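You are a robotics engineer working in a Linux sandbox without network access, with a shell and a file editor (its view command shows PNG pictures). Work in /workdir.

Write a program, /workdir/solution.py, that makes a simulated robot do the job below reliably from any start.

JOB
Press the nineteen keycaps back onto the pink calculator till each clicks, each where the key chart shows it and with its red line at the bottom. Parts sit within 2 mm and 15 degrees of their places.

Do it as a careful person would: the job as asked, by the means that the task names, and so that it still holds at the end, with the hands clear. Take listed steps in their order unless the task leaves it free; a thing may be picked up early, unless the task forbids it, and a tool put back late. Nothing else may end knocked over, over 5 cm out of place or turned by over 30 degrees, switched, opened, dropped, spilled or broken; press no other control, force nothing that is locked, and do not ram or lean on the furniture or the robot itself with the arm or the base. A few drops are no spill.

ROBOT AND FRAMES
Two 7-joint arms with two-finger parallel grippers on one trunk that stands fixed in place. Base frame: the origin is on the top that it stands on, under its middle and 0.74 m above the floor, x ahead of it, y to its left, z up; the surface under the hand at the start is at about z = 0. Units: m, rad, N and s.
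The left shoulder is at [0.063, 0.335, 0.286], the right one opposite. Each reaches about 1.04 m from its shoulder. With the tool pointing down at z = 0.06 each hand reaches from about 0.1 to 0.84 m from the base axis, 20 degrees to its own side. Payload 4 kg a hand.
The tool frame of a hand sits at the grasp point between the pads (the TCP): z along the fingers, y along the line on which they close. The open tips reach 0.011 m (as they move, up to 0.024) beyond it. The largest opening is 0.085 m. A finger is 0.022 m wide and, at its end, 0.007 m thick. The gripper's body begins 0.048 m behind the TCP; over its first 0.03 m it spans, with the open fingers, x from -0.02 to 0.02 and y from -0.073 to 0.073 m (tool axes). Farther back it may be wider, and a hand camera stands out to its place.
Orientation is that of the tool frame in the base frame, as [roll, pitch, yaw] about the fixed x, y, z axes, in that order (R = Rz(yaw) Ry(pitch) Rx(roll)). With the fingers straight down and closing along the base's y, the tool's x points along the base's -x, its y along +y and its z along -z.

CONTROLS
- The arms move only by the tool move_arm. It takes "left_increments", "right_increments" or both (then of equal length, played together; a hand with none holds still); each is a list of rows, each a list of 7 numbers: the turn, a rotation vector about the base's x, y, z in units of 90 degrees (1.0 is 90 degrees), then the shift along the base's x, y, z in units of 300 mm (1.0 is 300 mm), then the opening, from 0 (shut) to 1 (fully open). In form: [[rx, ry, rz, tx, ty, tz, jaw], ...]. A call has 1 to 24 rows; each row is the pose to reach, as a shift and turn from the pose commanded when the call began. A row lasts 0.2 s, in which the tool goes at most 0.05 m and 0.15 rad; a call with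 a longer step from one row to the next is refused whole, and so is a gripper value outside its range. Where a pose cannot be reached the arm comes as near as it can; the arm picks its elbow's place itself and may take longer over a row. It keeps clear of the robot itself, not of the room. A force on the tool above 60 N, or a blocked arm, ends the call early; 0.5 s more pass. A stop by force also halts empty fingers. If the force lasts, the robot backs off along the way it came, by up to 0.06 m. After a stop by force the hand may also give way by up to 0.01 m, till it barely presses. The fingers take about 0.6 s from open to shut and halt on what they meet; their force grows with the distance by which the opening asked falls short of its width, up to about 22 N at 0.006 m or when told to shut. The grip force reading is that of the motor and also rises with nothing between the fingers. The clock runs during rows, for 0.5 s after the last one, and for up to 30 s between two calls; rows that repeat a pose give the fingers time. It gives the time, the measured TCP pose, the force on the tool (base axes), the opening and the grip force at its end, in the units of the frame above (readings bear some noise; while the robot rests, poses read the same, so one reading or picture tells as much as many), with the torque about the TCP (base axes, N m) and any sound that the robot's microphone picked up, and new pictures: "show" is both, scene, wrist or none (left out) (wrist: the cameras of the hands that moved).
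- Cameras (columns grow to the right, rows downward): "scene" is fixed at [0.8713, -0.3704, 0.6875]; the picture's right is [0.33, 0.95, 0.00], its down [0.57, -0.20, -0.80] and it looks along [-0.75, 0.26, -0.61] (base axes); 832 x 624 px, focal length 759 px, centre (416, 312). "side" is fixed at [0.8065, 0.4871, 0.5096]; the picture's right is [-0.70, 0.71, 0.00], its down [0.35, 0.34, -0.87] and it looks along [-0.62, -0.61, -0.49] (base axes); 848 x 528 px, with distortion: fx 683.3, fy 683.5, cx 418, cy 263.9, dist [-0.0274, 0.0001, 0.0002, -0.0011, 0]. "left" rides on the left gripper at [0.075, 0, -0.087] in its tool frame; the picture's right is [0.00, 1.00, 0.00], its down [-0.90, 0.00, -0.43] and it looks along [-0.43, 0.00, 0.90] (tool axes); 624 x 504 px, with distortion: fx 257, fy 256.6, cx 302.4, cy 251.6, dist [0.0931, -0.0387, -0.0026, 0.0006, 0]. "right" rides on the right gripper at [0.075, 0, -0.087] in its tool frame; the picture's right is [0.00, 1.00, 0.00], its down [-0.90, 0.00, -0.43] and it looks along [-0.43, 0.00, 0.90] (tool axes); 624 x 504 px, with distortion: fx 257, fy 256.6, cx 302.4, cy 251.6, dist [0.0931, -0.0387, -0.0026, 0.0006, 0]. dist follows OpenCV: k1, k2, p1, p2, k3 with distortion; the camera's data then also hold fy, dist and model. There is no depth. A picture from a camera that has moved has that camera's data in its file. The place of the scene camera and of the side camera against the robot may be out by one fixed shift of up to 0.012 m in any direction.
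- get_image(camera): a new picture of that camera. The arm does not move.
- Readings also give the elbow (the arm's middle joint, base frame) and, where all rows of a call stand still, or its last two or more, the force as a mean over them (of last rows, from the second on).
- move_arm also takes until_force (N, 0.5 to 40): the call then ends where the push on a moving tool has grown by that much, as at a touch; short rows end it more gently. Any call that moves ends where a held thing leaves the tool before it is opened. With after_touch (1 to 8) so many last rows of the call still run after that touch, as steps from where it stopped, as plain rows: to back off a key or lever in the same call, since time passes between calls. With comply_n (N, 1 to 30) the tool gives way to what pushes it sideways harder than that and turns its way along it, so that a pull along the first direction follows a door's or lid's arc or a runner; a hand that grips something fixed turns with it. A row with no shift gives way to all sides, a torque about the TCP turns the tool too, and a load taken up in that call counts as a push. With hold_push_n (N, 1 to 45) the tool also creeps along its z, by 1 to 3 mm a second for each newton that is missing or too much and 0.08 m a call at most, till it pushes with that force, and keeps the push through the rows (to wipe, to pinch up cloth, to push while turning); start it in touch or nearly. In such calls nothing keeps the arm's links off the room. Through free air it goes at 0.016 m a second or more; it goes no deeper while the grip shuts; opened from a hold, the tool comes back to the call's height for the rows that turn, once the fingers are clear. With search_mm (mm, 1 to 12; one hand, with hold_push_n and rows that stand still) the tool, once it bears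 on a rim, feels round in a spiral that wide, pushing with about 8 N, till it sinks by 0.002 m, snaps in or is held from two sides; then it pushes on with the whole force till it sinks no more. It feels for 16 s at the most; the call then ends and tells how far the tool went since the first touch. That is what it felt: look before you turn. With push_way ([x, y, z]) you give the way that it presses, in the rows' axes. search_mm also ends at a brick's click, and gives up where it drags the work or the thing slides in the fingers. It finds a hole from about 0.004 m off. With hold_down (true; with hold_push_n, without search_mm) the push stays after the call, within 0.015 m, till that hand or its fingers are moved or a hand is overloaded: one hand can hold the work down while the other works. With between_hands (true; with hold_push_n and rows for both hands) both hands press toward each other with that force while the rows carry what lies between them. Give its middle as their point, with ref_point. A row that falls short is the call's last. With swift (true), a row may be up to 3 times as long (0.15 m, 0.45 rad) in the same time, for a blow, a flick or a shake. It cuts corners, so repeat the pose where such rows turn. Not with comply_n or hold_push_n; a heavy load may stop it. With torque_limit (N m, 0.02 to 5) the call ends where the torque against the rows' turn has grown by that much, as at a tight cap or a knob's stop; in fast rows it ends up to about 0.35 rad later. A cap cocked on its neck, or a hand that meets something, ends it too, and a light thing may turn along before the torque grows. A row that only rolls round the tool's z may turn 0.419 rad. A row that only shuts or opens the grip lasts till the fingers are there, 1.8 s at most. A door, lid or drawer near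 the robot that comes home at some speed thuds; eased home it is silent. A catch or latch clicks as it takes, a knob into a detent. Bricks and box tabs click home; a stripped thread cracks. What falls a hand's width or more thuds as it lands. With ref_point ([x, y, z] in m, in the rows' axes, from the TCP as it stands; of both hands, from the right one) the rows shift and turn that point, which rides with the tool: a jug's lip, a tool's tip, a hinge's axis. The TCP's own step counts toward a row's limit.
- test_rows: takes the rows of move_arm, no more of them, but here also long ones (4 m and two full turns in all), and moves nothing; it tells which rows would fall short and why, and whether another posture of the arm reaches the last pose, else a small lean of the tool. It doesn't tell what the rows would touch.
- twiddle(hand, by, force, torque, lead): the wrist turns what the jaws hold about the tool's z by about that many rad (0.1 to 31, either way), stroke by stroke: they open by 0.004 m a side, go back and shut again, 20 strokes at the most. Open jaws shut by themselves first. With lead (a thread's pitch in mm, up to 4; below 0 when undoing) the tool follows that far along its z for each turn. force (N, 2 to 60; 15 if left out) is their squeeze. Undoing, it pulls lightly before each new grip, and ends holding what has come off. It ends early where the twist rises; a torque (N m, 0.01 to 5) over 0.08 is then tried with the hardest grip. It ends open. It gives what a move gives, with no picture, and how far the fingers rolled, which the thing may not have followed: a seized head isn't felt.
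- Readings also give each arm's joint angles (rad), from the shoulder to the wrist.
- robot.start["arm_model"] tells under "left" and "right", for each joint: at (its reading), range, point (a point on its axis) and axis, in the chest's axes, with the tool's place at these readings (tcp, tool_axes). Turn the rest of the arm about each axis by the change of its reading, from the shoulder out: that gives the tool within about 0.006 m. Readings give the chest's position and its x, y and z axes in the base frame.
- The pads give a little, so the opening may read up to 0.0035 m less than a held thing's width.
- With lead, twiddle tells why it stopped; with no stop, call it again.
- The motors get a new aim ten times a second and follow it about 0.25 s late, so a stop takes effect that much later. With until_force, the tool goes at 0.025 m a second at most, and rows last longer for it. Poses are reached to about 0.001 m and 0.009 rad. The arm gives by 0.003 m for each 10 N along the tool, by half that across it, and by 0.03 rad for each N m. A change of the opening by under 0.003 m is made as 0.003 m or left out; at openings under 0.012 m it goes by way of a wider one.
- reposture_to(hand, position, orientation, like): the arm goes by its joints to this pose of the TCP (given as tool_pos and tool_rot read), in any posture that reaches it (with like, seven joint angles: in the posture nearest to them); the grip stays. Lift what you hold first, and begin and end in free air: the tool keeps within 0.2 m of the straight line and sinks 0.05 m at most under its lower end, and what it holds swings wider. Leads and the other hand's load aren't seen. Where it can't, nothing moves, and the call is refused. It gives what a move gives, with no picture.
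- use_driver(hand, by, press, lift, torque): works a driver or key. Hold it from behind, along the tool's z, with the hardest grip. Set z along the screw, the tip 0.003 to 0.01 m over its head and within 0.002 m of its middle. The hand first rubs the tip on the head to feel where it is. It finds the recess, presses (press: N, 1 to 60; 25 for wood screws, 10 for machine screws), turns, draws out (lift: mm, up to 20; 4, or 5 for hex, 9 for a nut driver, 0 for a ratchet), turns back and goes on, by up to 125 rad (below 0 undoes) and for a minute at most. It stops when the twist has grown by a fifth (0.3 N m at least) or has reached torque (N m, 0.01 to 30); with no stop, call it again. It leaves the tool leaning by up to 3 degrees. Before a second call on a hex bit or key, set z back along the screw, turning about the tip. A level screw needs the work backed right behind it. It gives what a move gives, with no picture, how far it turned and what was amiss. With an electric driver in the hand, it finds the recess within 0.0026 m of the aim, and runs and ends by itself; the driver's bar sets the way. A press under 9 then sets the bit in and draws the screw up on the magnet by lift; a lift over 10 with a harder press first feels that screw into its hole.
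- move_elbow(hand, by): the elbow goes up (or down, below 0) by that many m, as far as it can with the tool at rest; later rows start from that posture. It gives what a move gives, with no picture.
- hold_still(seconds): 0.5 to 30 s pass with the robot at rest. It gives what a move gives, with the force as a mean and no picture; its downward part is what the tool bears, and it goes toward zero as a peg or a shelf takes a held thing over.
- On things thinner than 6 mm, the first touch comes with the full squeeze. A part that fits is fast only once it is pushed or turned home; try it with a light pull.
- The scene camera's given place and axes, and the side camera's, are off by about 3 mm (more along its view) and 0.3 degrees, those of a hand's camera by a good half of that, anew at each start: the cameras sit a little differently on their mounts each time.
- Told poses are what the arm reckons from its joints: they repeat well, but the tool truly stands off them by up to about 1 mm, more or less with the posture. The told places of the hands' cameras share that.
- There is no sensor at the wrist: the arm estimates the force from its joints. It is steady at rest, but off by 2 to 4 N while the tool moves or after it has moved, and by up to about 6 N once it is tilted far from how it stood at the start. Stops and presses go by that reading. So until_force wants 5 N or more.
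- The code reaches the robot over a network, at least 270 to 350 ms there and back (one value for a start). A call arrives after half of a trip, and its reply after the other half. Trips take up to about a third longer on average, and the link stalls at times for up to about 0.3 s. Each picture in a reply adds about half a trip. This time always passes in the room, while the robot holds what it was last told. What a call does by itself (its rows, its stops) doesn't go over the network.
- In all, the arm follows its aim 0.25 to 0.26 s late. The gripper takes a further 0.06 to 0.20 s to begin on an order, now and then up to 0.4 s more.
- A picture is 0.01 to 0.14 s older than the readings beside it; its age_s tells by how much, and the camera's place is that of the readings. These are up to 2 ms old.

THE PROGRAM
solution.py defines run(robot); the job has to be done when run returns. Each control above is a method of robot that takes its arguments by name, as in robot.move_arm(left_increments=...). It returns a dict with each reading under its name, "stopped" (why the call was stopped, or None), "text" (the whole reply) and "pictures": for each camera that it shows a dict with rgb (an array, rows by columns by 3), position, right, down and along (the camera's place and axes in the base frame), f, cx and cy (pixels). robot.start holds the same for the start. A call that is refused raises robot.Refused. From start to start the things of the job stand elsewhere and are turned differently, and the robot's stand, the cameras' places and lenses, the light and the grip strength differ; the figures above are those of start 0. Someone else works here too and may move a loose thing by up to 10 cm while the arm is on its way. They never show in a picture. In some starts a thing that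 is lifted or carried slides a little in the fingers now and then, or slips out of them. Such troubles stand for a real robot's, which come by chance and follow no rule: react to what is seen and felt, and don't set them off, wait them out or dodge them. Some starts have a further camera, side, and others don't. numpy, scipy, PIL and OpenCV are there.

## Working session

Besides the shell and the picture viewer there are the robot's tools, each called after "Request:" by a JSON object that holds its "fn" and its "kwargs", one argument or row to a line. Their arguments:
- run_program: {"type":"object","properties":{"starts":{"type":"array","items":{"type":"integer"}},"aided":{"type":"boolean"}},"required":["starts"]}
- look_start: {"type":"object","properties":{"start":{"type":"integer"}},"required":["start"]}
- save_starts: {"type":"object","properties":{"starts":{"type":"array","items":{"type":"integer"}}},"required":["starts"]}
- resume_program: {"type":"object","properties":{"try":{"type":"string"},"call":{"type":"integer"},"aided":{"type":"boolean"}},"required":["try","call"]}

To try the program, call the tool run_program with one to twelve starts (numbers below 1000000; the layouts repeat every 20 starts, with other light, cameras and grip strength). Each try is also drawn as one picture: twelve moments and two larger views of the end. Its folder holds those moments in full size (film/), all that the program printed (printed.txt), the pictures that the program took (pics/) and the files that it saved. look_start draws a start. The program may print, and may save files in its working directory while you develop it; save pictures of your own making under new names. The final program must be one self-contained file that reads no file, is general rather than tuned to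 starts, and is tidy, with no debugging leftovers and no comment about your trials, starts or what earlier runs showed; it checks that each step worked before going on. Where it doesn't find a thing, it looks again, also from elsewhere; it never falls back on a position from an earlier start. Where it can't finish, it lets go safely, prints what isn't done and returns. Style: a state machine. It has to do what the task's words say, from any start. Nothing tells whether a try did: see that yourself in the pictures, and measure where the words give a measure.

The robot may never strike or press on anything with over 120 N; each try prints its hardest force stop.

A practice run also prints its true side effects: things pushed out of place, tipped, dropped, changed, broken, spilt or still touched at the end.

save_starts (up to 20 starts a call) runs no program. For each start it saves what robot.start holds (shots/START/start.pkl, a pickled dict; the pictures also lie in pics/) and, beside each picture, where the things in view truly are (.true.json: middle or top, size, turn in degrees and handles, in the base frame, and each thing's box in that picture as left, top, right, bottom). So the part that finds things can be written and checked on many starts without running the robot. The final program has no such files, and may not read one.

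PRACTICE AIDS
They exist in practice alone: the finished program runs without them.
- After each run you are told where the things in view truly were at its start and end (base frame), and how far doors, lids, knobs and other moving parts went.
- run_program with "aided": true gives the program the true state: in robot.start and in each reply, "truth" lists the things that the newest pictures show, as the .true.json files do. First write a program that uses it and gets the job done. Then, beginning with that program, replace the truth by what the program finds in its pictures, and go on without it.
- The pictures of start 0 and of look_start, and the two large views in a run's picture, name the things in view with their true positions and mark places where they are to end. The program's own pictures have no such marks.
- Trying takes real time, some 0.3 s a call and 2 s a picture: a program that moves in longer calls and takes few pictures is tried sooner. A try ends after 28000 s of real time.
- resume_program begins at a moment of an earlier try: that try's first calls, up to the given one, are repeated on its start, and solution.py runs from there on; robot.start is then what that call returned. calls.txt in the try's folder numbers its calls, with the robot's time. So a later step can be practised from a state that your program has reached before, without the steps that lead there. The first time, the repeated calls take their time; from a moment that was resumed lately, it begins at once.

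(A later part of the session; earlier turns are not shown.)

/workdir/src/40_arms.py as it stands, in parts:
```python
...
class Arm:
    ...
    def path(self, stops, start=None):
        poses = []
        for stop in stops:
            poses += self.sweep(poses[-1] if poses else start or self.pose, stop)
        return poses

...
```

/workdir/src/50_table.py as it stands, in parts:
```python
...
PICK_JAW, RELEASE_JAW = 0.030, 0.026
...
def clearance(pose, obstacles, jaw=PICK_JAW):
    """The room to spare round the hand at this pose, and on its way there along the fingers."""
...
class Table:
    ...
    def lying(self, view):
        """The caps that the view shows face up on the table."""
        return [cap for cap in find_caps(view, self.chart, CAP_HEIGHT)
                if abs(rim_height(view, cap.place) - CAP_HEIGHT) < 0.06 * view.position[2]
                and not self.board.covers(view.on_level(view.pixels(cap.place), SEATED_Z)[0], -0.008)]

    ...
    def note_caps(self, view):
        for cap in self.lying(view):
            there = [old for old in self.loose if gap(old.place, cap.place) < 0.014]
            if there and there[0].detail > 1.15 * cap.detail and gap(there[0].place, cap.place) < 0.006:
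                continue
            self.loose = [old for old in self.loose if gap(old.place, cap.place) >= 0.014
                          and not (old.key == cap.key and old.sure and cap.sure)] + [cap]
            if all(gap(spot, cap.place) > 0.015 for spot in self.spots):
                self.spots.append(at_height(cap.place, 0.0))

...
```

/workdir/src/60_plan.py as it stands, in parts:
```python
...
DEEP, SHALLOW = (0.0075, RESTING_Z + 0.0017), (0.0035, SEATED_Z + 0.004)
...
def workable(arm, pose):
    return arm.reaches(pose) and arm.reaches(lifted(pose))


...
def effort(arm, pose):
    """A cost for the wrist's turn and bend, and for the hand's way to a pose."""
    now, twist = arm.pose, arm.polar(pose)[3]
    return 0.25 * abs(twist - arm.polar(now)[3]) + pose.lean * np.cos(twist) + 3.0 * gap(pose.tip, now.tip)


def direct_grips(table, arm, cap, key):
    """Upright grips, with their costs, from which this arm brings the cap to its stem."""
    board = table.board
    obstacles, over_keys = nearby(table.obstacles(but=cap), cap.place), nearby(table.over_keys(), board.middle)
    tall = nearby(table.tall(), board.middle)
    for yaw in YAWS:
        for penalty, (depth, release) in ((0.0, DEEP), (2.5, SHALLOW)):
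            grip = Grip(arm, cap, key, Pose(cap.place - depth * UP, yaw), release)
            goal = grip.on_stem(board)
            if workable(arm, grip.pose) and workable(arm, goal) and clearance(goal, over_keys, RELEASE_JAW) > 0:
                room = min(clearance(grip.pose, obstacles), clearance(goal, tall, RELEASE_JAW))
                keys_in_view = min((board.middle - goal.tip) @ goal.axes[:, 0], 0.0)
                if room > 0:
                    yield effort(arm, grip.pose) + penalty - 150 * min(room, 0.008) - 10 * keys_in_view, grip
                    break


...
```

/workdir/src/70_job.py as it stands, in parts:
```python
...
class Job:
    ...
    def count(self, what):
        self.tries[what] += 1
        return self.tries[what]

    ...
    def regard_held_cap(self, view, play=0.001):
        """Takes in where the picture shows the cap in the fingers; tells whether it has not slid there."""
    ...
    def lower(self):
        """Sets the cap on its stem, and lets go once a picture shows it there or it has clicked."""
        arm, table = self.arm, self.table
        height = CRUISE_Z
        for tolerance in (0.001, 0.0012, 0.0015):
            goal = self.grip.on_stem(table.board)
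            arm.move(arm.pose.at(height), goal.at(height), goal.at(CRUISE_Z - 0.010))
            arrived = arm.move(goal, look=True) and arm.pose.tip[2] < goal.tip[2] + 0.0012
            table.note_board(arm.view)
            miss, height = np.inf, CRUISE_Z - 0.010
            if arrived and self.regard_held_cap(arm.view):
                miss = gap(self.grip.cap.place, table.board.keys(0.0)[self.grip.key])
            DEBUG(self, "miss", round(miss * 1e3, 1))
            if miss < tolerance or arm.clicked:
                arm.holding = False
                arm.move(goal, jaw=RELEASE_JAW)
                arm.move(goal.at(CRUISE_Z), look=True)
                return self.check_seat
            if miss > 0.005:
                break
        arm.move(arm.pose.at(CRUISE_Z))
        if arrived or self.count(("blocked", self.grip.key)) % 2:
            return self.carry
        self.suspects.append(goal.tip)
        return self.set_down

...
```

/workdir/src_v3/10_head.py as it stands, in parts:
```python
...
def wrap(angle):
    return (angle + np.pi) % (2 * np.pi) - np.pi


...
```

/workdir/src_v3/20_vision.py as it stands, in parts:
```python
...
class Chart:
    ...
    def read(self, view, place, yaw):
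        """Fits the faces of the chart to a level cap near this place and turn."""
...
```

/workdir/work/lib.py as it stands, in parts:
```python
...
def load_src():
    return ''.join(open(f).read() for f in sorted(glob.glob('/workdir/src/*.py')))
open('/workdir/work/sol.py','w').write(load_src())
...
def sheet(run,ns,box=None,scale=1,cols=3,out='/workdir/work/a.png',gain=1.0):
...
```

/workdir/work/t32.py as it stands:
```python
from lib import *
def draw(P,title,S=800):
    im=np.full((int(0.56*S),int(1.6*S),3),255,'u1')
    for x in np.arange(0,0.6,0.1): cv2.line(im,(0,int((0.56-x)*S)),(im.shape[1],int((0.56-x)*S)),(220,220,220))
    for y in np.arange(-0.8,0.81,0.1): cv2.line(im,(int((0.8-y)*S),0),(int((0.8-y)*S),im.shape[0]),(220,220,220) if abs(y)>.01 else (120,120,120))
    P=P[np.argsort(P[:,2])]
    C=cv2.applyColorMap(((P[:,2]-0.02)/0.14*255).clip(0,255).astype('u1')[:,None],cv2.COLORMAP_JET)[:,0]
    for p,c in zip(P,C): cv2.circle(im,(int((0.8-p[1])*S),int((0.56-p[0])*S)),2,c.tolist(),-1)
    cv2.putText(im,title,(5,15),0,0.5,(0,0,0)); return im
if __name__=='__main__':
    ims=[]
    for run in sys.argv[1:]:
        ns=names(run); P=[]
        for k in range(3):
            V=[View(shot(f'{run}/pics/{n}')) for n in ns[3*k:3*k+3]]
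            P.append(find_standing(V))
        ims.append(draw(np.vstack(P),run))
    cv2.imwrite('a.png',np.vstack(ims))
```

```bash
cd /workdir && cp solution.py work/solution_016.py && python3 work/odd.py 016 22 | cut -c1-150
```

```text
== 016_start22 7
 3.7 r reposture right [-0.58 0.27 0.04 1.39 -0.01 1.49 -2.12] [-0.4 0.3 0. ] | #0 [ 406.6 -572.4 330. ] tw1.00 op85.0 0 0
 3.7 r reposture left [-0.59 0.27 0.02 1.39 -0.01 1.48 2.16] [-0.4 0.3 0.1] | #0 [ 406.6 -572.4 330. ] tw1.00 op85.0 0 0
 268.1 r approach>choose | #58 [271.6 209.3 47.8] tw3.77 op29.6 10 9
 280.4 r held 13 0.97 [ 0.1 -0.2] 7.2 | #61 [158.8 -6.3 48. ] tw3.70 op19.5 key 13 D 9 9
 396.6 r pick>set_down | #84 [172.4 364.8 47.3] tw1.21 ln-0.50 op19.5 key 7 R 5 14
 446.4 r pick>set_down | #92 [ 290.9 -204. 47.9] tw1.32 ln0.25 op19.5 key 14 R 4 15
594.4 final n=20 wrong=[] maxoff=0.3 maxturn=3
== 016_start23 44
 4.3 r reposture right [-0.57 0.26 0.05 1.4 -0.02 1.48 -2.12] [-0.1 -0.2 0.4] | #0 [ 408. -572.4 330.4] tw1.00 op85.3 0 0
 4.3 r reposture left [-0.6 0.27 0.01 1.39 -0.01 1.48 2.15] [-0.1 0.8 -0.1] | #0 [ 408. -572.4 330.4] tw1.00 op85.3 0 0
 181.6 l line_up>set_down | #37 [191.9 85. 48.2] tw4.42 op19.5 key 10 D 14 5
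 300.6 r held 5 0.98 [0.1 0.3] -10.1 | #61 [219. 82.5 48.2] tw4.76 op19.5 key 5 D 11 8
 300.6 r line_up>carry | #61 [219. 82.5 48.2] tw4.76 op19.5 key 5 D 11 8
 315.6 r approach>choose | #64 [218.2 84.4 47.9] tw4.92 op0.0 key 19 D 11 9
 351.8 r carry>set_down | #71 [180.4 244.2 47.5] tw2.82 op19.5 key 11 D 9 10
 369.9 r carry>set_down | #75 [182.8 243.6 48.2] tw2.82 op19.5 key 11 D 9 10
 421.8 r pick>set_down | #83 [284.5 366.8 47.3] tw3.45 ln0.25 op19.9 key 13 R 8 11
 479.7 r pick>set_down | #91 [197.4 396.6 46.2] tw0.71 ln-0.25 op19.9 key 7 R 7 12
 535.3 r miss 0.9 | #102 [218.1 62.1 31.9] tw1.55 op19.9 key 6 S 6 13
 606.8 l miss 0.9 | #112 [219.7 6.3 31.1] tw4.66 op19.9 key 8 S 4 15
 637.8 l shut 0.0 | #114 [ 238.2 -149. 8. ] tw3.58 ln0.50 op0.0 key 18 R 4 16
 641.0 l pick>choose | #114 [ 223.2 -134.3 48.9] tw3.60 ln0.50 op30.0 key 18 R 3 16
 641.0 l choose>examine | #114 [ 223.2 -134.3 48.9] tw3.60 ln0.50 op30.0 key 18 R 3 16
 644.3 l examine>choose | #115 [ 227.7 -138.2 75.1] tw3.60 op30.0 key 18 R 4 16
 644.3 l choose>search | #115 [ 227.7 -138.2 75.1] tw3.60 op30.0 4 16
 755.8 l choose>examine | #123 [ 104.7 -150.4 120. ] tw4.63 op30.0 4 16
 760.6 l examine>choose | #124 [192.4 19.4 75.2] tw4.59 op30.0 4 16
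 760.6 l choose>search | #124 [192.4 19.4 75.2] tw4.59 op30.0 4 16
 823.6 l choose>examine | #128 [474.2 146.6 119.7] tw5.40 op30.0 4 16
 828.2 l examine>choose | #129 [252.1 69.2 74.4] tw5.40 op30.0 4 16
== 016_start25 20
 2.6 r reposture right [-0.59 0.26 0.04 1.4 -0.01 1.48 -2.12] [-0.2 -0.2 0.1] | #0 [ 406.2 -572.8 330.1] tw1.00 op85.3 0 0
 2.6 r reposture left [-0.61 0.27 0. 1.39 -0. 1.48 2.15] [-0.5 0.2 0.6] | #0 [ 406.2 -572.8 330.1] tw1.00 op85.3 0 0
 206.0 r shut 0.0 | #45 [222.8 107.8 3.3] tw5.06 op0.0 key 5 D 15 5
 208.6 r pick>choose | #45 [222.4 108.2 48.4] tw5.06 op29.9 key 5 D 14 5
 208.6 r choose>examine | #45 [222.4 108.2 48.4] tw5.06 op29.9 key 5 D 14 5
 218.4 r strays 3 [] | #48 [198.2 108.1 74.8] tw1.87 op29.9 key 5 D 15 5
 218.4 r examine>choose | #48 [198.2 108.1 74.8] tw1.87 op29.9 key 5 D 15 5
 236.2 r rests [(0.95, 3.6, 0), (0.52, 1.6, 10)] | #53 [267.5 -80.4 48.6] tw1.92 op26.5 key 5 D 14 5
 236.2 r check_seat>examine | #53 [267.5 -80.4 48.6] tw1.92 op26.5 key 5 D 14 5
 240.4 r examine>check_seat | #55 [265.5 -84.9 47.5] tw2.00 op30.4 key 5 R 14 5
 258.2 r held 3 0.98 [-0.1 0.1] 10.3 | #58 [ 292.7 -166.8 47.7] tw3.99 op19.5 key 3 D 13 6
 258.2 r line_up>carry | #58 [ 292.7 -166.8 47.7] tw3.99 op19.5 key 3 D 13 6
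 488.2 l press 0.005 False | #104 [ 238.9 -137.9 31.3] tw2.50 op0.0 key 12 S 5 14
 489.4 l press 0.008 True | #104 [ 239. -137.8 30.6] tw2.50 op0.0 key 12 S 5 14 snap
 510.7 r pick>set_down | #105 [ 330.3 -415.8 47.9] tw1.33 ln-0.25 op20.0 key 14 R 4 15
 556.8 l press 0.005 False | #112 [ 238.3 -192.6 31.7] tw4.25 op0.0 key 14 S 4 15
 558.0 l press 0.008 True | #112 [ 238.3 -192.5 30.7] tw4.25 op0.0 key 14 S 4 15 snap
 656.6 r pick>set_down | #128 [ 346.1 -355. 48.2] tw5.04 ln-0.25 op19.5 key 18 R 0 19
703.3 final n=19 wrong=[] maxoff=0.3 maxturn=4
707.6 final n=19 wrong=[] maxoff=0.2 maxturn=4
== 016_start27 8
 5.4 r reposture right [-0.58 0.27 0.03 1.39 -0.01 1.49 -2.13] [ 0.1 -0.2 0. ] | #0 [ 409.1 -572.3 330. ] tw1.00 op85.0 0 0
 5.4 r reposture left [-0.59 0.27 0.02 1.39 -0. 1.48 2.16] [-0.1 0.2 0.6] | #0 [ 409.1 -572.3 330. ] tw1.00 op85.0 0 0
 378.7 r pick>set_down | #78 [252.3 351.3 48.2] tw2.62 ln0.25 op19.5 key 7 R 6 13
 428.5 r pick>set_down | #86 [279.3 187.6 47.9] tw5.11 ln-0.25 op19.5 key 10 R 5 14
 482.6 r pick>set_down | #94 [ 313.1 -196. 47.8] tw4.47 ln-0.50 op19.9 key 14 R 4 15
 529.2 r miss 0.9 | #105 [200.9 44. 31.2] tw4.40 op19.5 key 6 S 3 16
627.9 final n=18 wrong=[] maxoff=0.3 maxturn=4
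632.2 final n=20 wrong=[] maxoff=0.3 maxturn=3
== 016_start29 10
 2.9 r reposture right [-0.58 0.26 0.04 1.4 -0.01 1.48 -2.12] [ 0.1 -0.4 0. ] | #0 [ 407.1 -572.9 330. ] tw1.00 op85.3 0 0
 2.9 r reposture left [-0.64 0.27 -0.04 1.39 0.01 1.49 2.15] [-0.5 0.7 0.4] | #0 [ 407.1 -572.9 330. ] tw1.00 op85.3 0 0
 178.9 l approach>choose | #40 [ 318.7 -163.9 47.6] tw0.57 op29.9 14 6
 410.8 r down [ 1.3 0.1 -0.5] | #84 [183.2 325.4 3. ] tw1.75 op29.9 key 7 D 7 14
 416.2 r line_up>set_down | #86 [207. 13.9 48. ] tw2.48 op20.0 key 7 D 6 14
 456.8 r approach>choose | #94 [ 311.5 -205. 48.5] tw4.76 ln-0.25 op29.9 5 15
 477.5 r pick>set_down | #95 [ 314.9 -225.8 48.6] tw1.42 ln0.90 op19.7 key 14 R 4 15
 550.7 r miss 1.2 | #111 [211.5 45.4 31.9] tw1.72 op20.0 key 6 S 2 17
629.5 final n=19 wrong=[] maxoff=0.4 maxturn=3
633.9 final n=20 wrong=[] maxoff=0.4 maxturn=3
== 016_start30 18
 4.2 r reposture right [-0.59 0.26 0.04 1.4 -0.01 1.48 -2.12] [-0.2 0.2 0.2] | #0 [ 407.2 -572.3 330.2] tw1.00 op85.1 0 0
 4.2 r reposture left [-0.58 0.27 0.04 1.39 -0.02 1.48 2.16] [ 0.2 -0. -0.1] | #0 [ 407.2 -572.3 330.2] tw1.00 op85.1 0 0
 110.7 l approach>choose | #25 [234.4 149. 47.6] tw4.75 op29.9 16 3
 346.0 r approach>choose | #69 [157.8 261.1 198.8] tw0.98 op29.9 key 5 D 9 11 SHORT
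 346.0 r approach | #69 [157.8 261.1 198.8] tw0.98 op29.9 key 5 D 9 11 SHORT
 346.0 r approach>choose | #69 [157.8 261.1 198.8] tw0.98 op29.9 key 5 D 9 11 SHORT
 346.0 r approach | #69 [157.8 261.1 198.8] tw0.98 op29.9 key 19 D 9 11 SHORT
 346.0 r approach>choose | #69 [157.8 261.1 198.8] tw0.98 op29.9 key 19 D 9 11 SHORT
 346.0 r approach | #69 [157.8 261.1 198.8] tw0.98 op29.9 key 5 D 9 11 SHORT
 346.0 r approach>choose | #69 [157.8 261.1 198.8] tw0.98 op29.9 key 5 D 9 11 SHORT
 346.0 r approach | #69 [157.8 261.1 198.8] tw0.98 op29.9 key 10 S 9 11 SHORT
 362.5 r miss 0.9 | #73 [186.5 87.1 31.7] tw0.71 op20.0 key 10 S 8 11
 407.5 r pick>set_down | #80 [168.9 263.3 48.2] tw1.75 ln-0.25 op19.6 key 5 R 6 13
 453.5 r pick>set_down | #88 [186.1 319. 47.5] tw1.50 ln-0.25 op19.6 key 19 R 5 14
 503.4 r pick>set_down | #96 [ 316.6 -197.6 48.5] tw4.48 ln-0.50 op19.6 key 14 R 4 15
 551.1 r held 16 0.98 [-0.1 0. ] -15.4 | #106 [158.3 62.1 47.4] tw0.66 op20.0 key 16 S 3 16
 551.1 r line_up>carry | #106 [158.3 62.1 47.4] tw0.66 op20.0 key 16 S 3 16
651.1 final n=20 wrong=[] maxoff=0.2 maxturn=5
== 016_start32 14
 3.2 r reposture right [-0.68 0.27 -0.08 1.39 0.02 1.49 -2.15] [-0. -0.2 0.5] | #0 [ 406.5 -572.5 330.5] tw1.00 op85.0 0 0
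 3.2 r reposture left [-0.6 0.27 0.01 1.39 -0. 1.48 2.15] [-0. 0. -0.1] | #0 [ 406.5 -572.5 330.5] tw1.00 op85.0 0 0
 177.5 l held 10 0.93 [0.8 0.1] -22.7 | #38 [248.6 24.1 27.1] tw3.82 op19.9 key 10 D 14 5
 180.6 l rests [(0.92, 1.1, -23), (0.92, 1.1, -23)] | #39 [248.7 23.6 48.4] tw3.83 op26.5 key 10 D 14 5
 180.6 l check_seat>examine | #39 [248.7 23.6 48.4] tw3.83 op26.5 key 10 D 14 5
 195.0 l strays 3 [([249.0, 24.0, 29.0], [-0.01, 0.05, 1.0], 1.01)] | #42 [260.3 45.3 75.3] tw2.02 op30.4 key 10 D 14 5
 195.0 l examine>choose | #42 [260.3 45.3 75.3] tw2.02 op30.4 key 10 D 14 5
 195.0 l choose>rescue | #42 [260.3 45.3 75.3] tw2.02 op30.4 key None R 14 5
 207.0 l rescue>set_down | #43 [249.2 24. 65.9] tw1.29 op19.9 key None R 14 5
 305.8 l carry>set_down | #62 [ 225.9 -159. 47.9] tw5.44 op19.5 key 1 D 11 8
 523.6 r pick>set_down | #103 [ 352.7 -265.6 47.8] tw1.34 ln0.70 op19.5 key 14 R 4 15
 604.8 r miss 1.2 | #119 [220.9 -0.6 32.2] tw5.58 op19.9 key 16 S 2 17
685.1 final n=19 wrong=[] maxoff=0.2 maxturn=3
689.9 final n=18 wrong=[] maxoff=0.1 maxturn=3
== 016_start33 9
 4.4 r reposture right [-0.67 0.26 -0.07 1.4 0.02 1.48 2.06] [ 0. -0.6 0. ] | #0 [ 403. -571.7 330. ] tw5.20 op85.1 0 0
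 4.4 r reposture left [-0.59 0.27 0.03 1.39 -0.01 1.48 2.16] [-0.1 0.5 -0.1] | #0 [ 403. -571.7 330. ] tw5.20 op85.1 0 0
 307.6 l miss 0.9 | #65 [279.4 10.8 27.2] tw1.92 op19.6 key 3 D 9 10
 427.5 r carry>set_down | #86 [216.1 308.9 47.2] tw3.65 op19.6 key 7 D 5 14
 446.1 r carry>set_down | #90 [216.5 303.5 48.3] tw3.65 op19.6 key 7 D 5 14
 463.8 r carry>set_down | #94 [216.3 303.1 48.4] tw3.65 op19.6 key 7 D 5 14
 513.6 r pick>set_down | #102 [ 356. -199.4 48. ] tw4.55 ln-0.25 op19.9 key 14 R 4 15
 590.3 r rests [(0.99, 0.1, 7), (0.99, 0.1, 7)] | #119 [254.7 66.2 48.1] tw1.09 op26.4 key 6 S 2 17
655.6 final n=20 wrong=[] maxoff=0.4 maxturn=7
```

View /workdir/runs/016_start23/film.png

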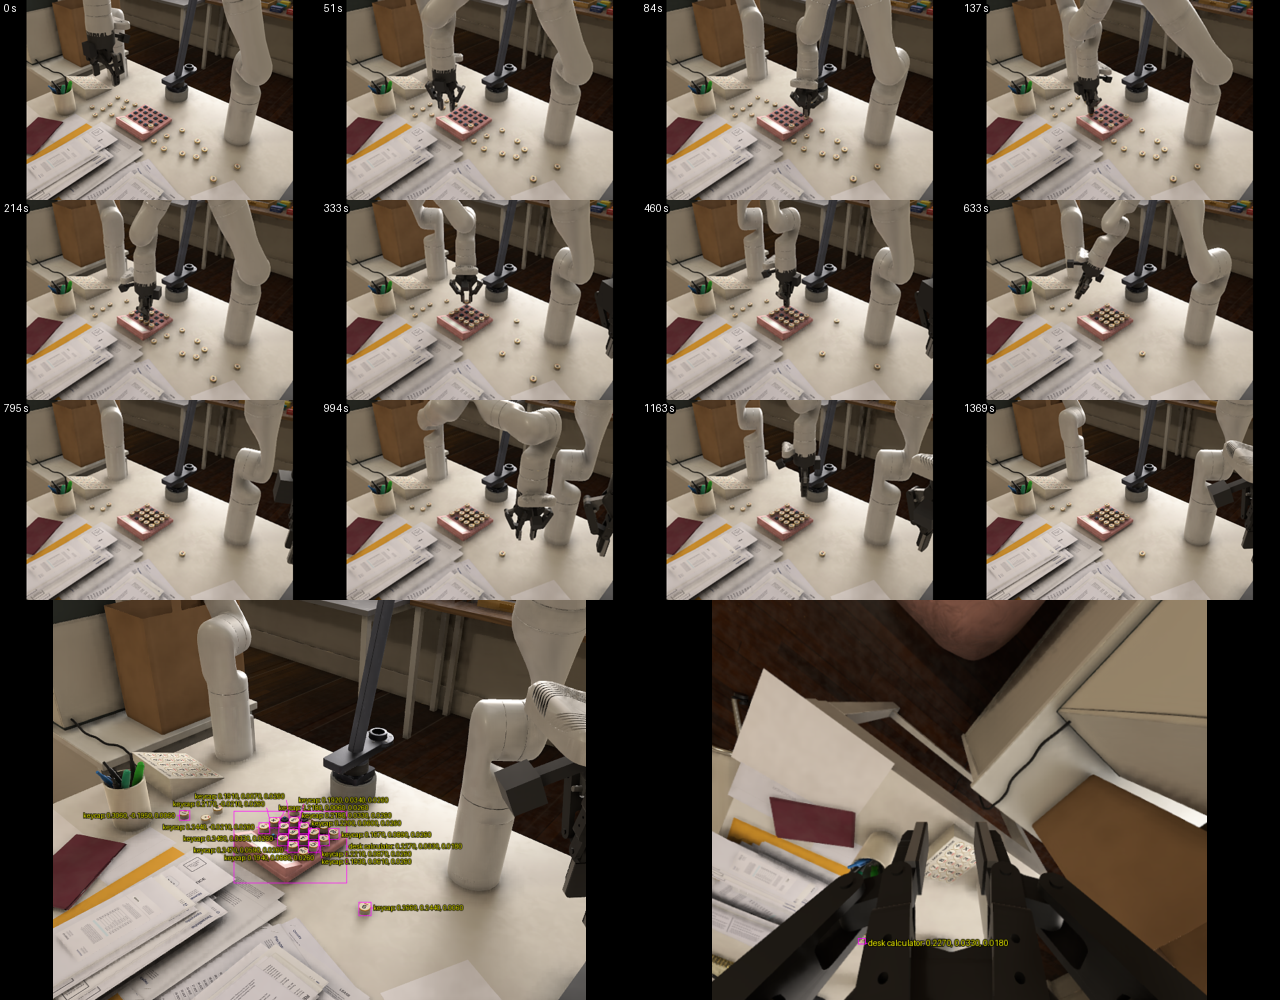

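```bash
cd /workdir && sed -n '/ 606.8 l miss/,/ 644.3 l search/p' runs/016_start23/debug.txt | cut -c1-135 | awk '{k=$3" "$4" "$5; print}' | grep -v " choose |" | head -70; sed -n '/ 606.8 l miss/,/ 644.3 l search/p' runs/016_start23/debug.txt | wc -l
```

```text
 606.8 l miss 0.9 | #112 [219.7   6.3  31.1] tw4.66 q7 -1.15 ln-0.00 op19.9 key 8 S 4 15   
 610.0 l check_seat | #113 [219.1   6.8  48.2] tw4.66 q7 -1.18 ln-0.00 op26.5 key 8 S 4 15   
 610.0 l rests [(0.98, 0.1, 0), (0.98, 0.1, 0)] | #113 [219.1   6.8  48.2] tw4.66 q7 -1.18 ln-0.00 op26.5 key 8 S 4 15   
 610.0 l press | #113 [219.1   6.8  48.2] tw4.66 q7 -1.18 ln-0.00 op26.5 key 8 S 4 15   
 614.6 l press 0.005 True | #113 [219.2   5.7  30.8] tw4.66 q7 -1.15 ln-0.00 op0.0 key 8 S 4 15   snap
 615.6 l approach | #113 [218.8   6.9  48.1] tw4.66 q7 -1.17 ln-0.00 op0.0 key 18 R 4 16   
 629.0 l pick | #114 [ 222.3 -133.    47.6] tw3.60 q7 -0.94 ln0.50 op30.0 key 18 R 4 16   
 636.1 l down [ 0.   0.3 -0.6] | #114 [ 238.5 -149.1    6.6] tw3.58 q7 -0.93 ln0.50 op30.0 key 18 R 4 16   
 637.8 l shut 0.0 | #114 [ 238.2 -149.     8. ] tw3.58 q7 -0.93 ln0.50 op0.0 key 18 R 4 16   
 641.0 l examine | #114 [ 223.2 -134.3   48.9] tw3.60 q7 -0.92 ln0.50 op30.0 key 18 R 3 16   
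 644.3 l search | #115 [ 227.7 -138.2   75.1] tw3.60 q7 -0.51 ln0.00 op30.0  4 16   
14
```

```bash
cd /workdir && grep -n "key 3 \|key 14 \|key 17 \|key 18 " runs/016_start23/debug.txt | cut -c1-125 | head -30; python3 - <<'E'
import sys; sys.path.insert(0,'work')
from lib import *
sheet('016_start23',[114,115,116,117],scale=1.1,cols=2)
E
```

```text
299: 615.6 l approach | #113 [218.8   6.9  48.1] tw4.66 q7 -1.17 ln-0.00 op0.0 key 18 R 4 16   
300: 629.0 l pick | #114 [ 222.3 -133.    47.6] tw3.60 q7 -0.94 ln0.50 op30.0 key 18 R 4 16   
301: 636.1 l down [ 0.   0.3 -0.6] | #114 [ 238.5 -149.1    6.6] tw3.58 q7 -0.93 ln0.50 op30.0 key 18 R 4 16   
302: 637.8 l shut 0.0 | #114 [ 238.2 -149.     8. ] tw3.58 q7 -0.93 ln0.50 op0.0 key 18 R 4 16   
303: 641.0 l choose | #114 [ 223.2 -134.3   48.9] tw3.60 q7 -0.92 ln0.50 op30.0 key 18 R 3 16   
304: 641.0 l examine | #114 [ 223.2 -134.3   48.9] tw3.60 q7 -0.92 ln0.50 op30.0 key 18 R 3 16   
305: 644.3 l choose | #115 [ 227.7 -138.2   75.1] tw3.60 q7 -0.51 ln0.00 op30.0 key 18 R 4 16   
352: 943.7 r approach | #137 [275.2   7.8 120.2] tw1.08 q7 -2.40 ln0.00 op30.0 key 18 R 4 16   
```

View /workdir/work/a.png

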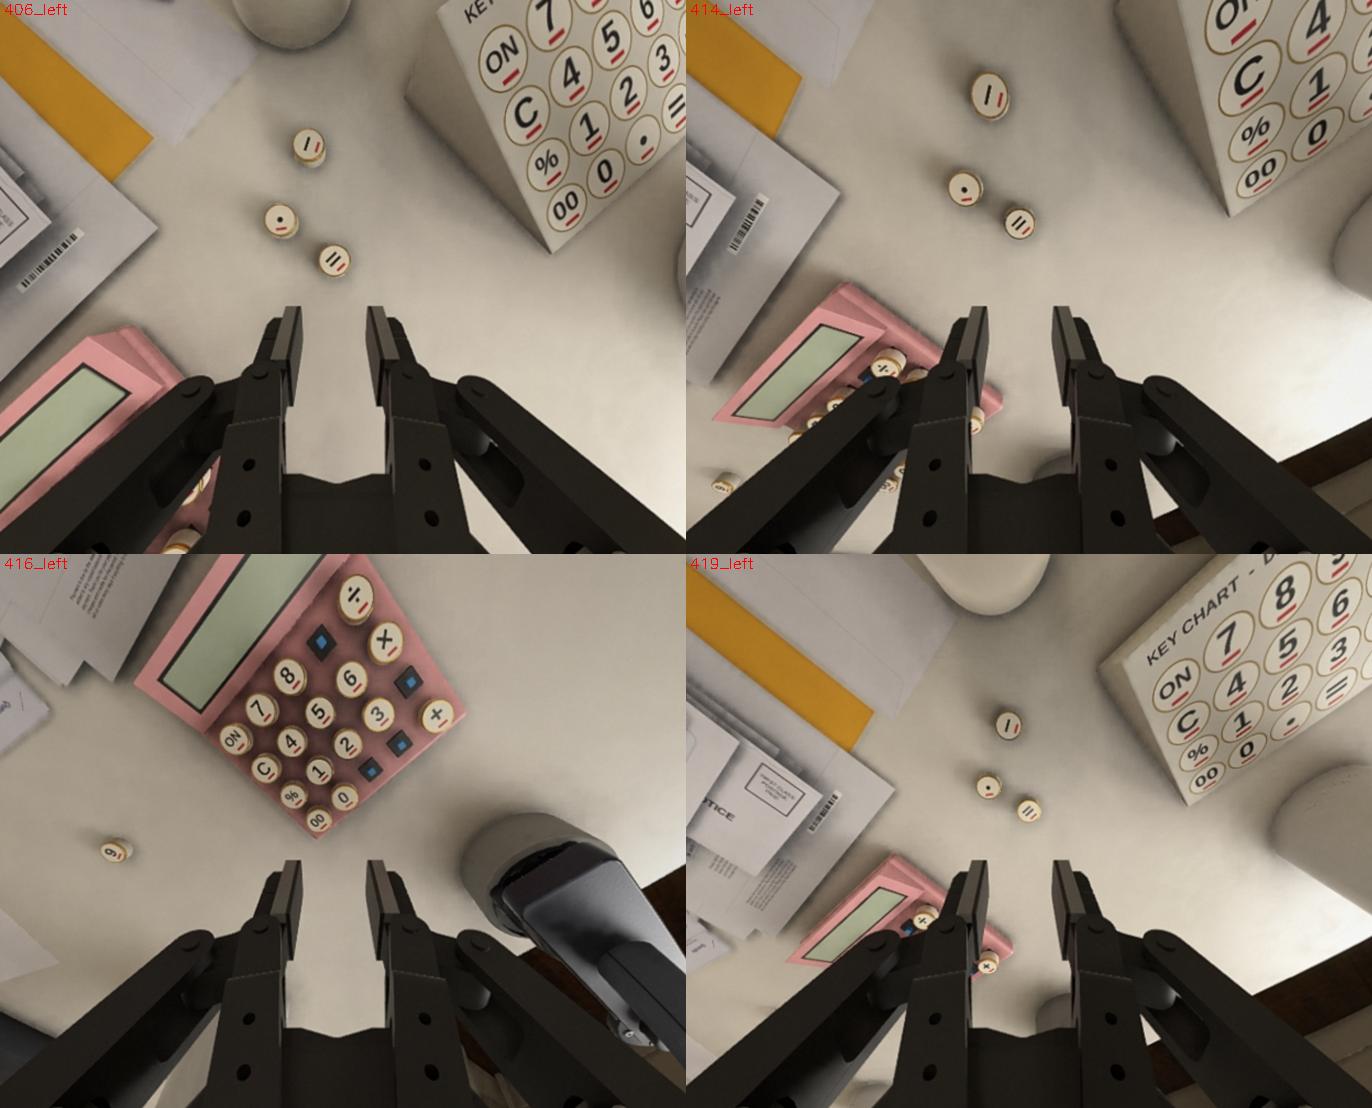

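```bash
cd /workdir/work && python3 t32.py 016_start23 016_start27 016_start30
```

```text
(no output)
```

View /workdir/work/a.png

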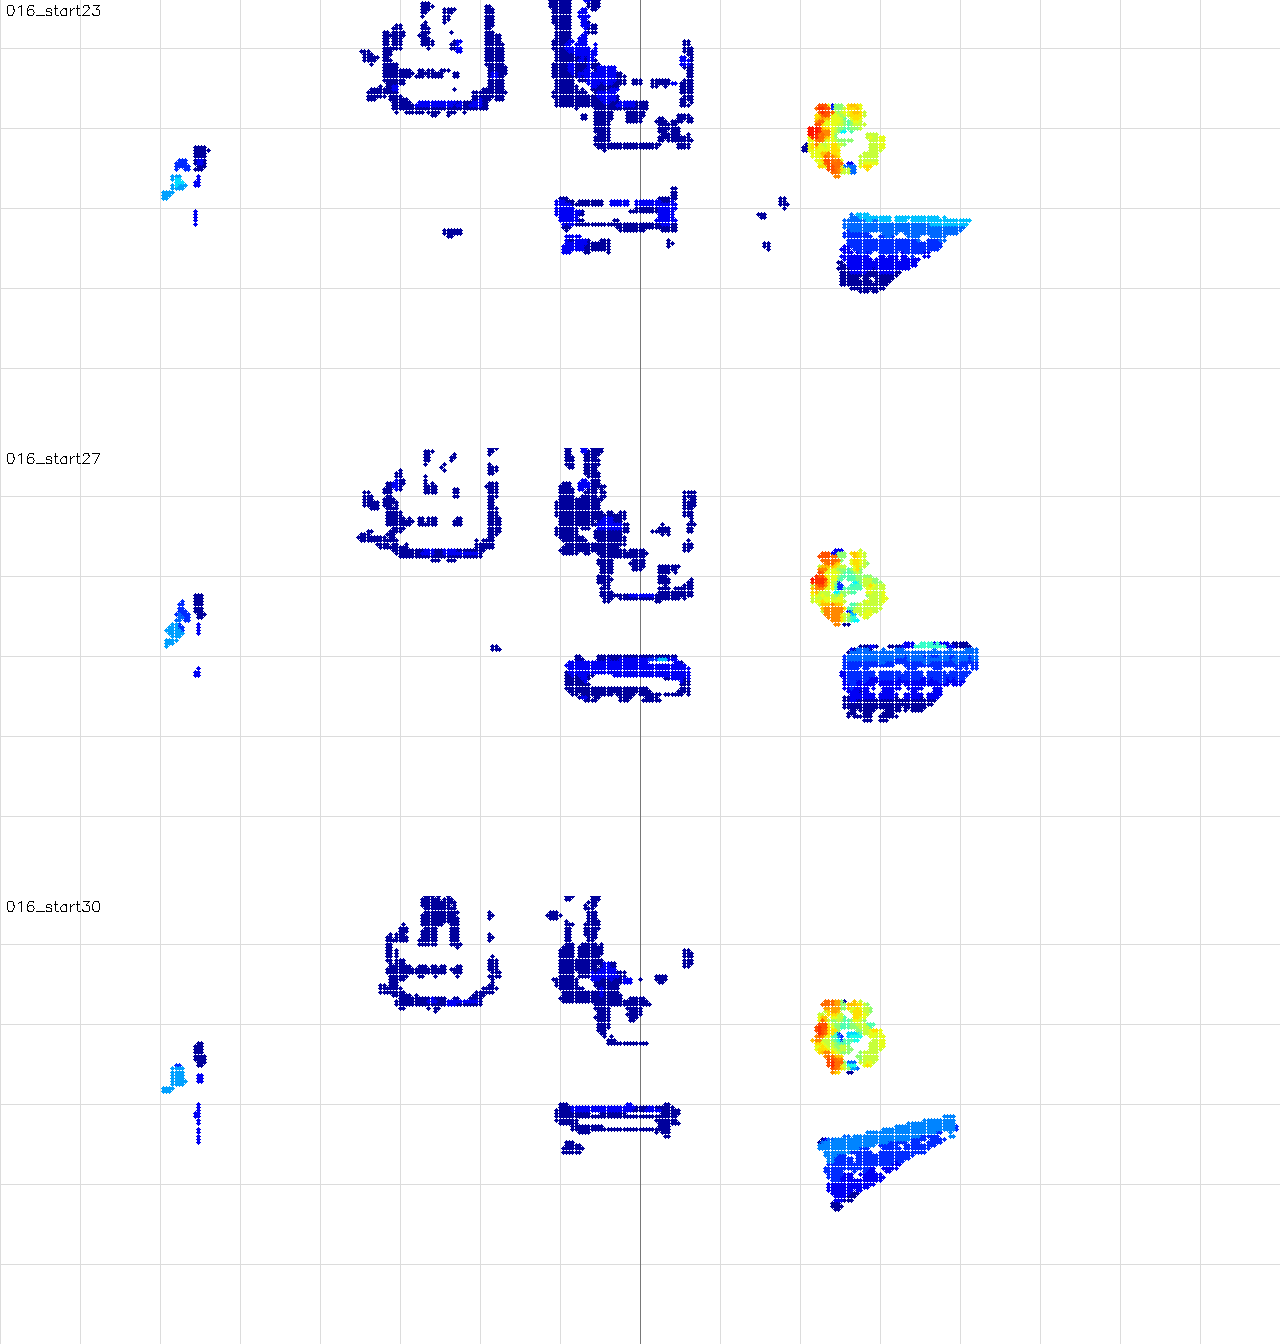

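```bash
cd /workdir && sed -n '/ 427.5 r carry/,/ 463.8 r set_down/p' runs/016_start33/debug.txt | grep "test\|barred" | cut -c1-120; echo; sed -n '/ 351.8 r carry/,/ 369.9 r set_down/p' runs/016_start23/debug.txt | grep "test\|barred" | cut -c1-120; echo; sed -n '/ 305.8 l carry/,/ 305.8 l set_down/p' runs/016_start32/debug.txt | cut -c1-120; echo; grep -B4 "181.6 l set_down" runs/016_start23/debug.txt | cut -c1-100;  grep -B5 "416.2 r set_down" runs/016_start29/debug.txt | cut -c1-100; grep -c " - test" runs/016*/debug.txt; python3 - <<'E'
import glob,re,numpy as np
np.set_printoptions(precision=2,suppress=True,linewidth=200)
G={}
for p in sorted(glob.glob('/workdir/runs/016*/debug.txt')):
    st=None
    for l in open(p):
        w=l.split()
        if w[3]=='|': st=w[2]
        if w[2]=='held':
            m=re.match(r'.*held (\S+) (\S+) \[\s*(\S+)\s+(\S+)\s*\] (\S+)',l)
            if m: G.setdefault(st,[]).append(list(map(float,m.groups()[2:])))
for k,v in G.items():
    v=np.array(v); print(k,len(v),'median',np.median(v,0),'pct 50/90/97/100 of shift',np.percentile(np.hypot(v[:,0],v[:,1]),[50,90,97,100]))
    if k!='pick': print(v[(np.hypot(v[:,0],v[:,1])>0.75)|(abs(v[:,2])>3)].tolist())
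E
```

```text
 305.8 l carry | #62 [ 225.9 -159.    47.9] tw5.44 q7 -1.93 ln-0.00 op19.5 key 1 D 11 8   
 305.8 l set_down | #62 [ 225.9 -159.    47.9] tw5.44 q7 -1.93 ln-0.00 op19.5 key 1 D 11 8   

 177.0 l held 10 0.97 [-0.3  0.4] 0.4 | #36 [290.6 184.6   3.5] tw5.29 q7 -1.30 ln-0.00 op19.5 key 1
 178.2 l carry | #36 [290.9 184.6  48.5] tw5.30 q7 -1.49 ln-0.00 op19.5 key 10 D 14 5   
 181.6 l line_up | #37 [191.9  85.   48.2] tw4.42 q7 -0.98 ln-0.00 op19.5 key 10 D 14 5   
 181.6 l held 10 0.97 [ 1.1 -0.8] -0.1 | #37 [191.9  85.   48.2] tw4.42 q7 -0.98 ln-0.00 op19.5 key 
 181.6 l set_down | #37 [191.9  85.   48.2] tw4.42 q7 -0.98 ln-0.00 op19.5 key 10 D 14 5   
 412.1 r shut 20.0 | #85 [183.8 325.3   3.8] tw1.75 q7 -1.71 ln-0.00 op20.0 key 7 D 7 14   
 412.1 r held 7 0.98 [ 0.7 -0.3] -0.3 | #85 [183.8 325.3   3.8] tw1.75 q7 -1.71 ln-0.00 op20.0 key 7
 413.2 r carry | #85 [184.6 324.9  46.2] tw1.75 q7 -1.69 ln-0.01 op20.0 key 7 D 6 14   
 416.2 r line_up | #86 [207.   13.9  48. ] tw2.48 q7 -1.51 ln-0.01 op20.0 key 7 D 6 14   
 416.2 r held 7 0.98 [1.1 0. ] 0.5 | #86 [207.   13.9  48. ] tw2.48 q7 -1.51 ln-0.01 op20.0 key 7 D 
 416.2 r set_down | #86 [207.   13.9  48. ] tw2.48 q7 -1.51 ln-0.01 op20.0 key 7 D 6 14   
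runs/016_start22/debug.txt:1
runs/016_start23/debug.txt:1
runs/016_start25/debug.txt:0
runs/016_start27/debug.txt:0
runs/016_start29/debug.txt:0
runs/016_start30/debug.txt:3
runs/016_start32/debug.txt:0
runs/016_start33/debug.txt:0
pick 157 median [0.  0.1 0. ] pct 50/90/97/100 of shift [0.41 0.81 0.99 1.39]
line_up 154 median [0. 0. 0.] pct 50/90/97/100 of shift [0.4  0.79 0.97 1.36]
[[-0.5, 0.9, -1.0], [0.1, -0.2, 7.2], [0.3, -0.7, 1.1], [1.1, -0.8, -0.1], [0.1, 0.3, -10.1], [-0.1, 0.1, 10.3], [0.4, -0.7, -0.7], [0.8, 0.5, -0.3], [0.9, 0.2, -0.4], [0.8, 0.1, -0.5], [-0.2, -0.9, -0.3], [-1.0, 0.1, -0.7], [0.7, -0.4, -0.7], [-0.9, -0.1, -0.2], [1.1, 0.0, 0.5], [-0.7, 0.3, -0.0], [-0.1, 0.0, -15.4], [1.0, 0.1, -0.3], [-0.4, 0.7, 0.1], [0.6, -0.6, -0.6], [0.8, 0.5, -0.7], [0.8, -0.3, 0.8]]
lower 151 median [0. 0. 0.] pct 50/90/97/100 of shift [0.28 0.51 0.62 0.81]
[[-0.4, -0.7, -0.1], [0.8, 0.1, -22.7]]
```

```bash
cd /workdir && cat > work/ed.py <<'E'
def sub(f,a,b,n=1):
    s=open(f).read(); assert s.count(a)==n,(f,a,s.count(a)); open(f,'w').write(s.replace(a,b))
H,V,B,S,A,T,P,J=('/workdir/src/'+n for n in '10_head.py 20_vision.py 30_board.py 35_stray.py 40_arms.py 50_table.py 60_plan.py 70_job.py'.split())
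E
python3 - <<'E'
import sys; sys.path.insert(0,'work')
from ed import *
sub(T,'''        for cap in self.lying(view):
            there =''','''        for cap in self.lying(view):
            itself = (np.linalg.norm(self.standing[:, :2] - cap.place[:2], axis=1) < 0.026) & (self.standing[:, 2] < 0.04)
            self.standing = self.standing[~itself]
            there =''')
sub(J,'''            if arrived and self.regard_held_cap(arm.view):
''','''            if arrived and self.regard_held_cap(arm.view) and abs(wrap(self.grip.cap.yaw - table.board.yaw)) < 0.08:
''')
sub(P,'''            if workable(arm, grip.pose) and workable(arm, goal) and clearance(goal, over_keys, RELEASE_JAW) > 0:
''','''            if workable(arm, grip.pose) and workable(arm, goal) and (play := clearance(goal, over_keys, RELEASE_JAW)) > 0:
''')
sub(P,'''((0.0, DEEP), (2.5, SHALLOW))''','''((0.0, DEEP), (1.8, SHALLOW))''')
sub(P,'''                    yield effort(arm, grip.pose) + penalty - 150 * min(room, 0.008) - 10 * keys_in_view, grip
''','''                    yield (effort(arm, grip.pose) + penalty - 150 * min(room, 0.008) - 600 * min(play, 0.002)
                           - 10 * keys_in_view), grip
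''')
E
./build.sh
```

```text
1743 solution.py
```

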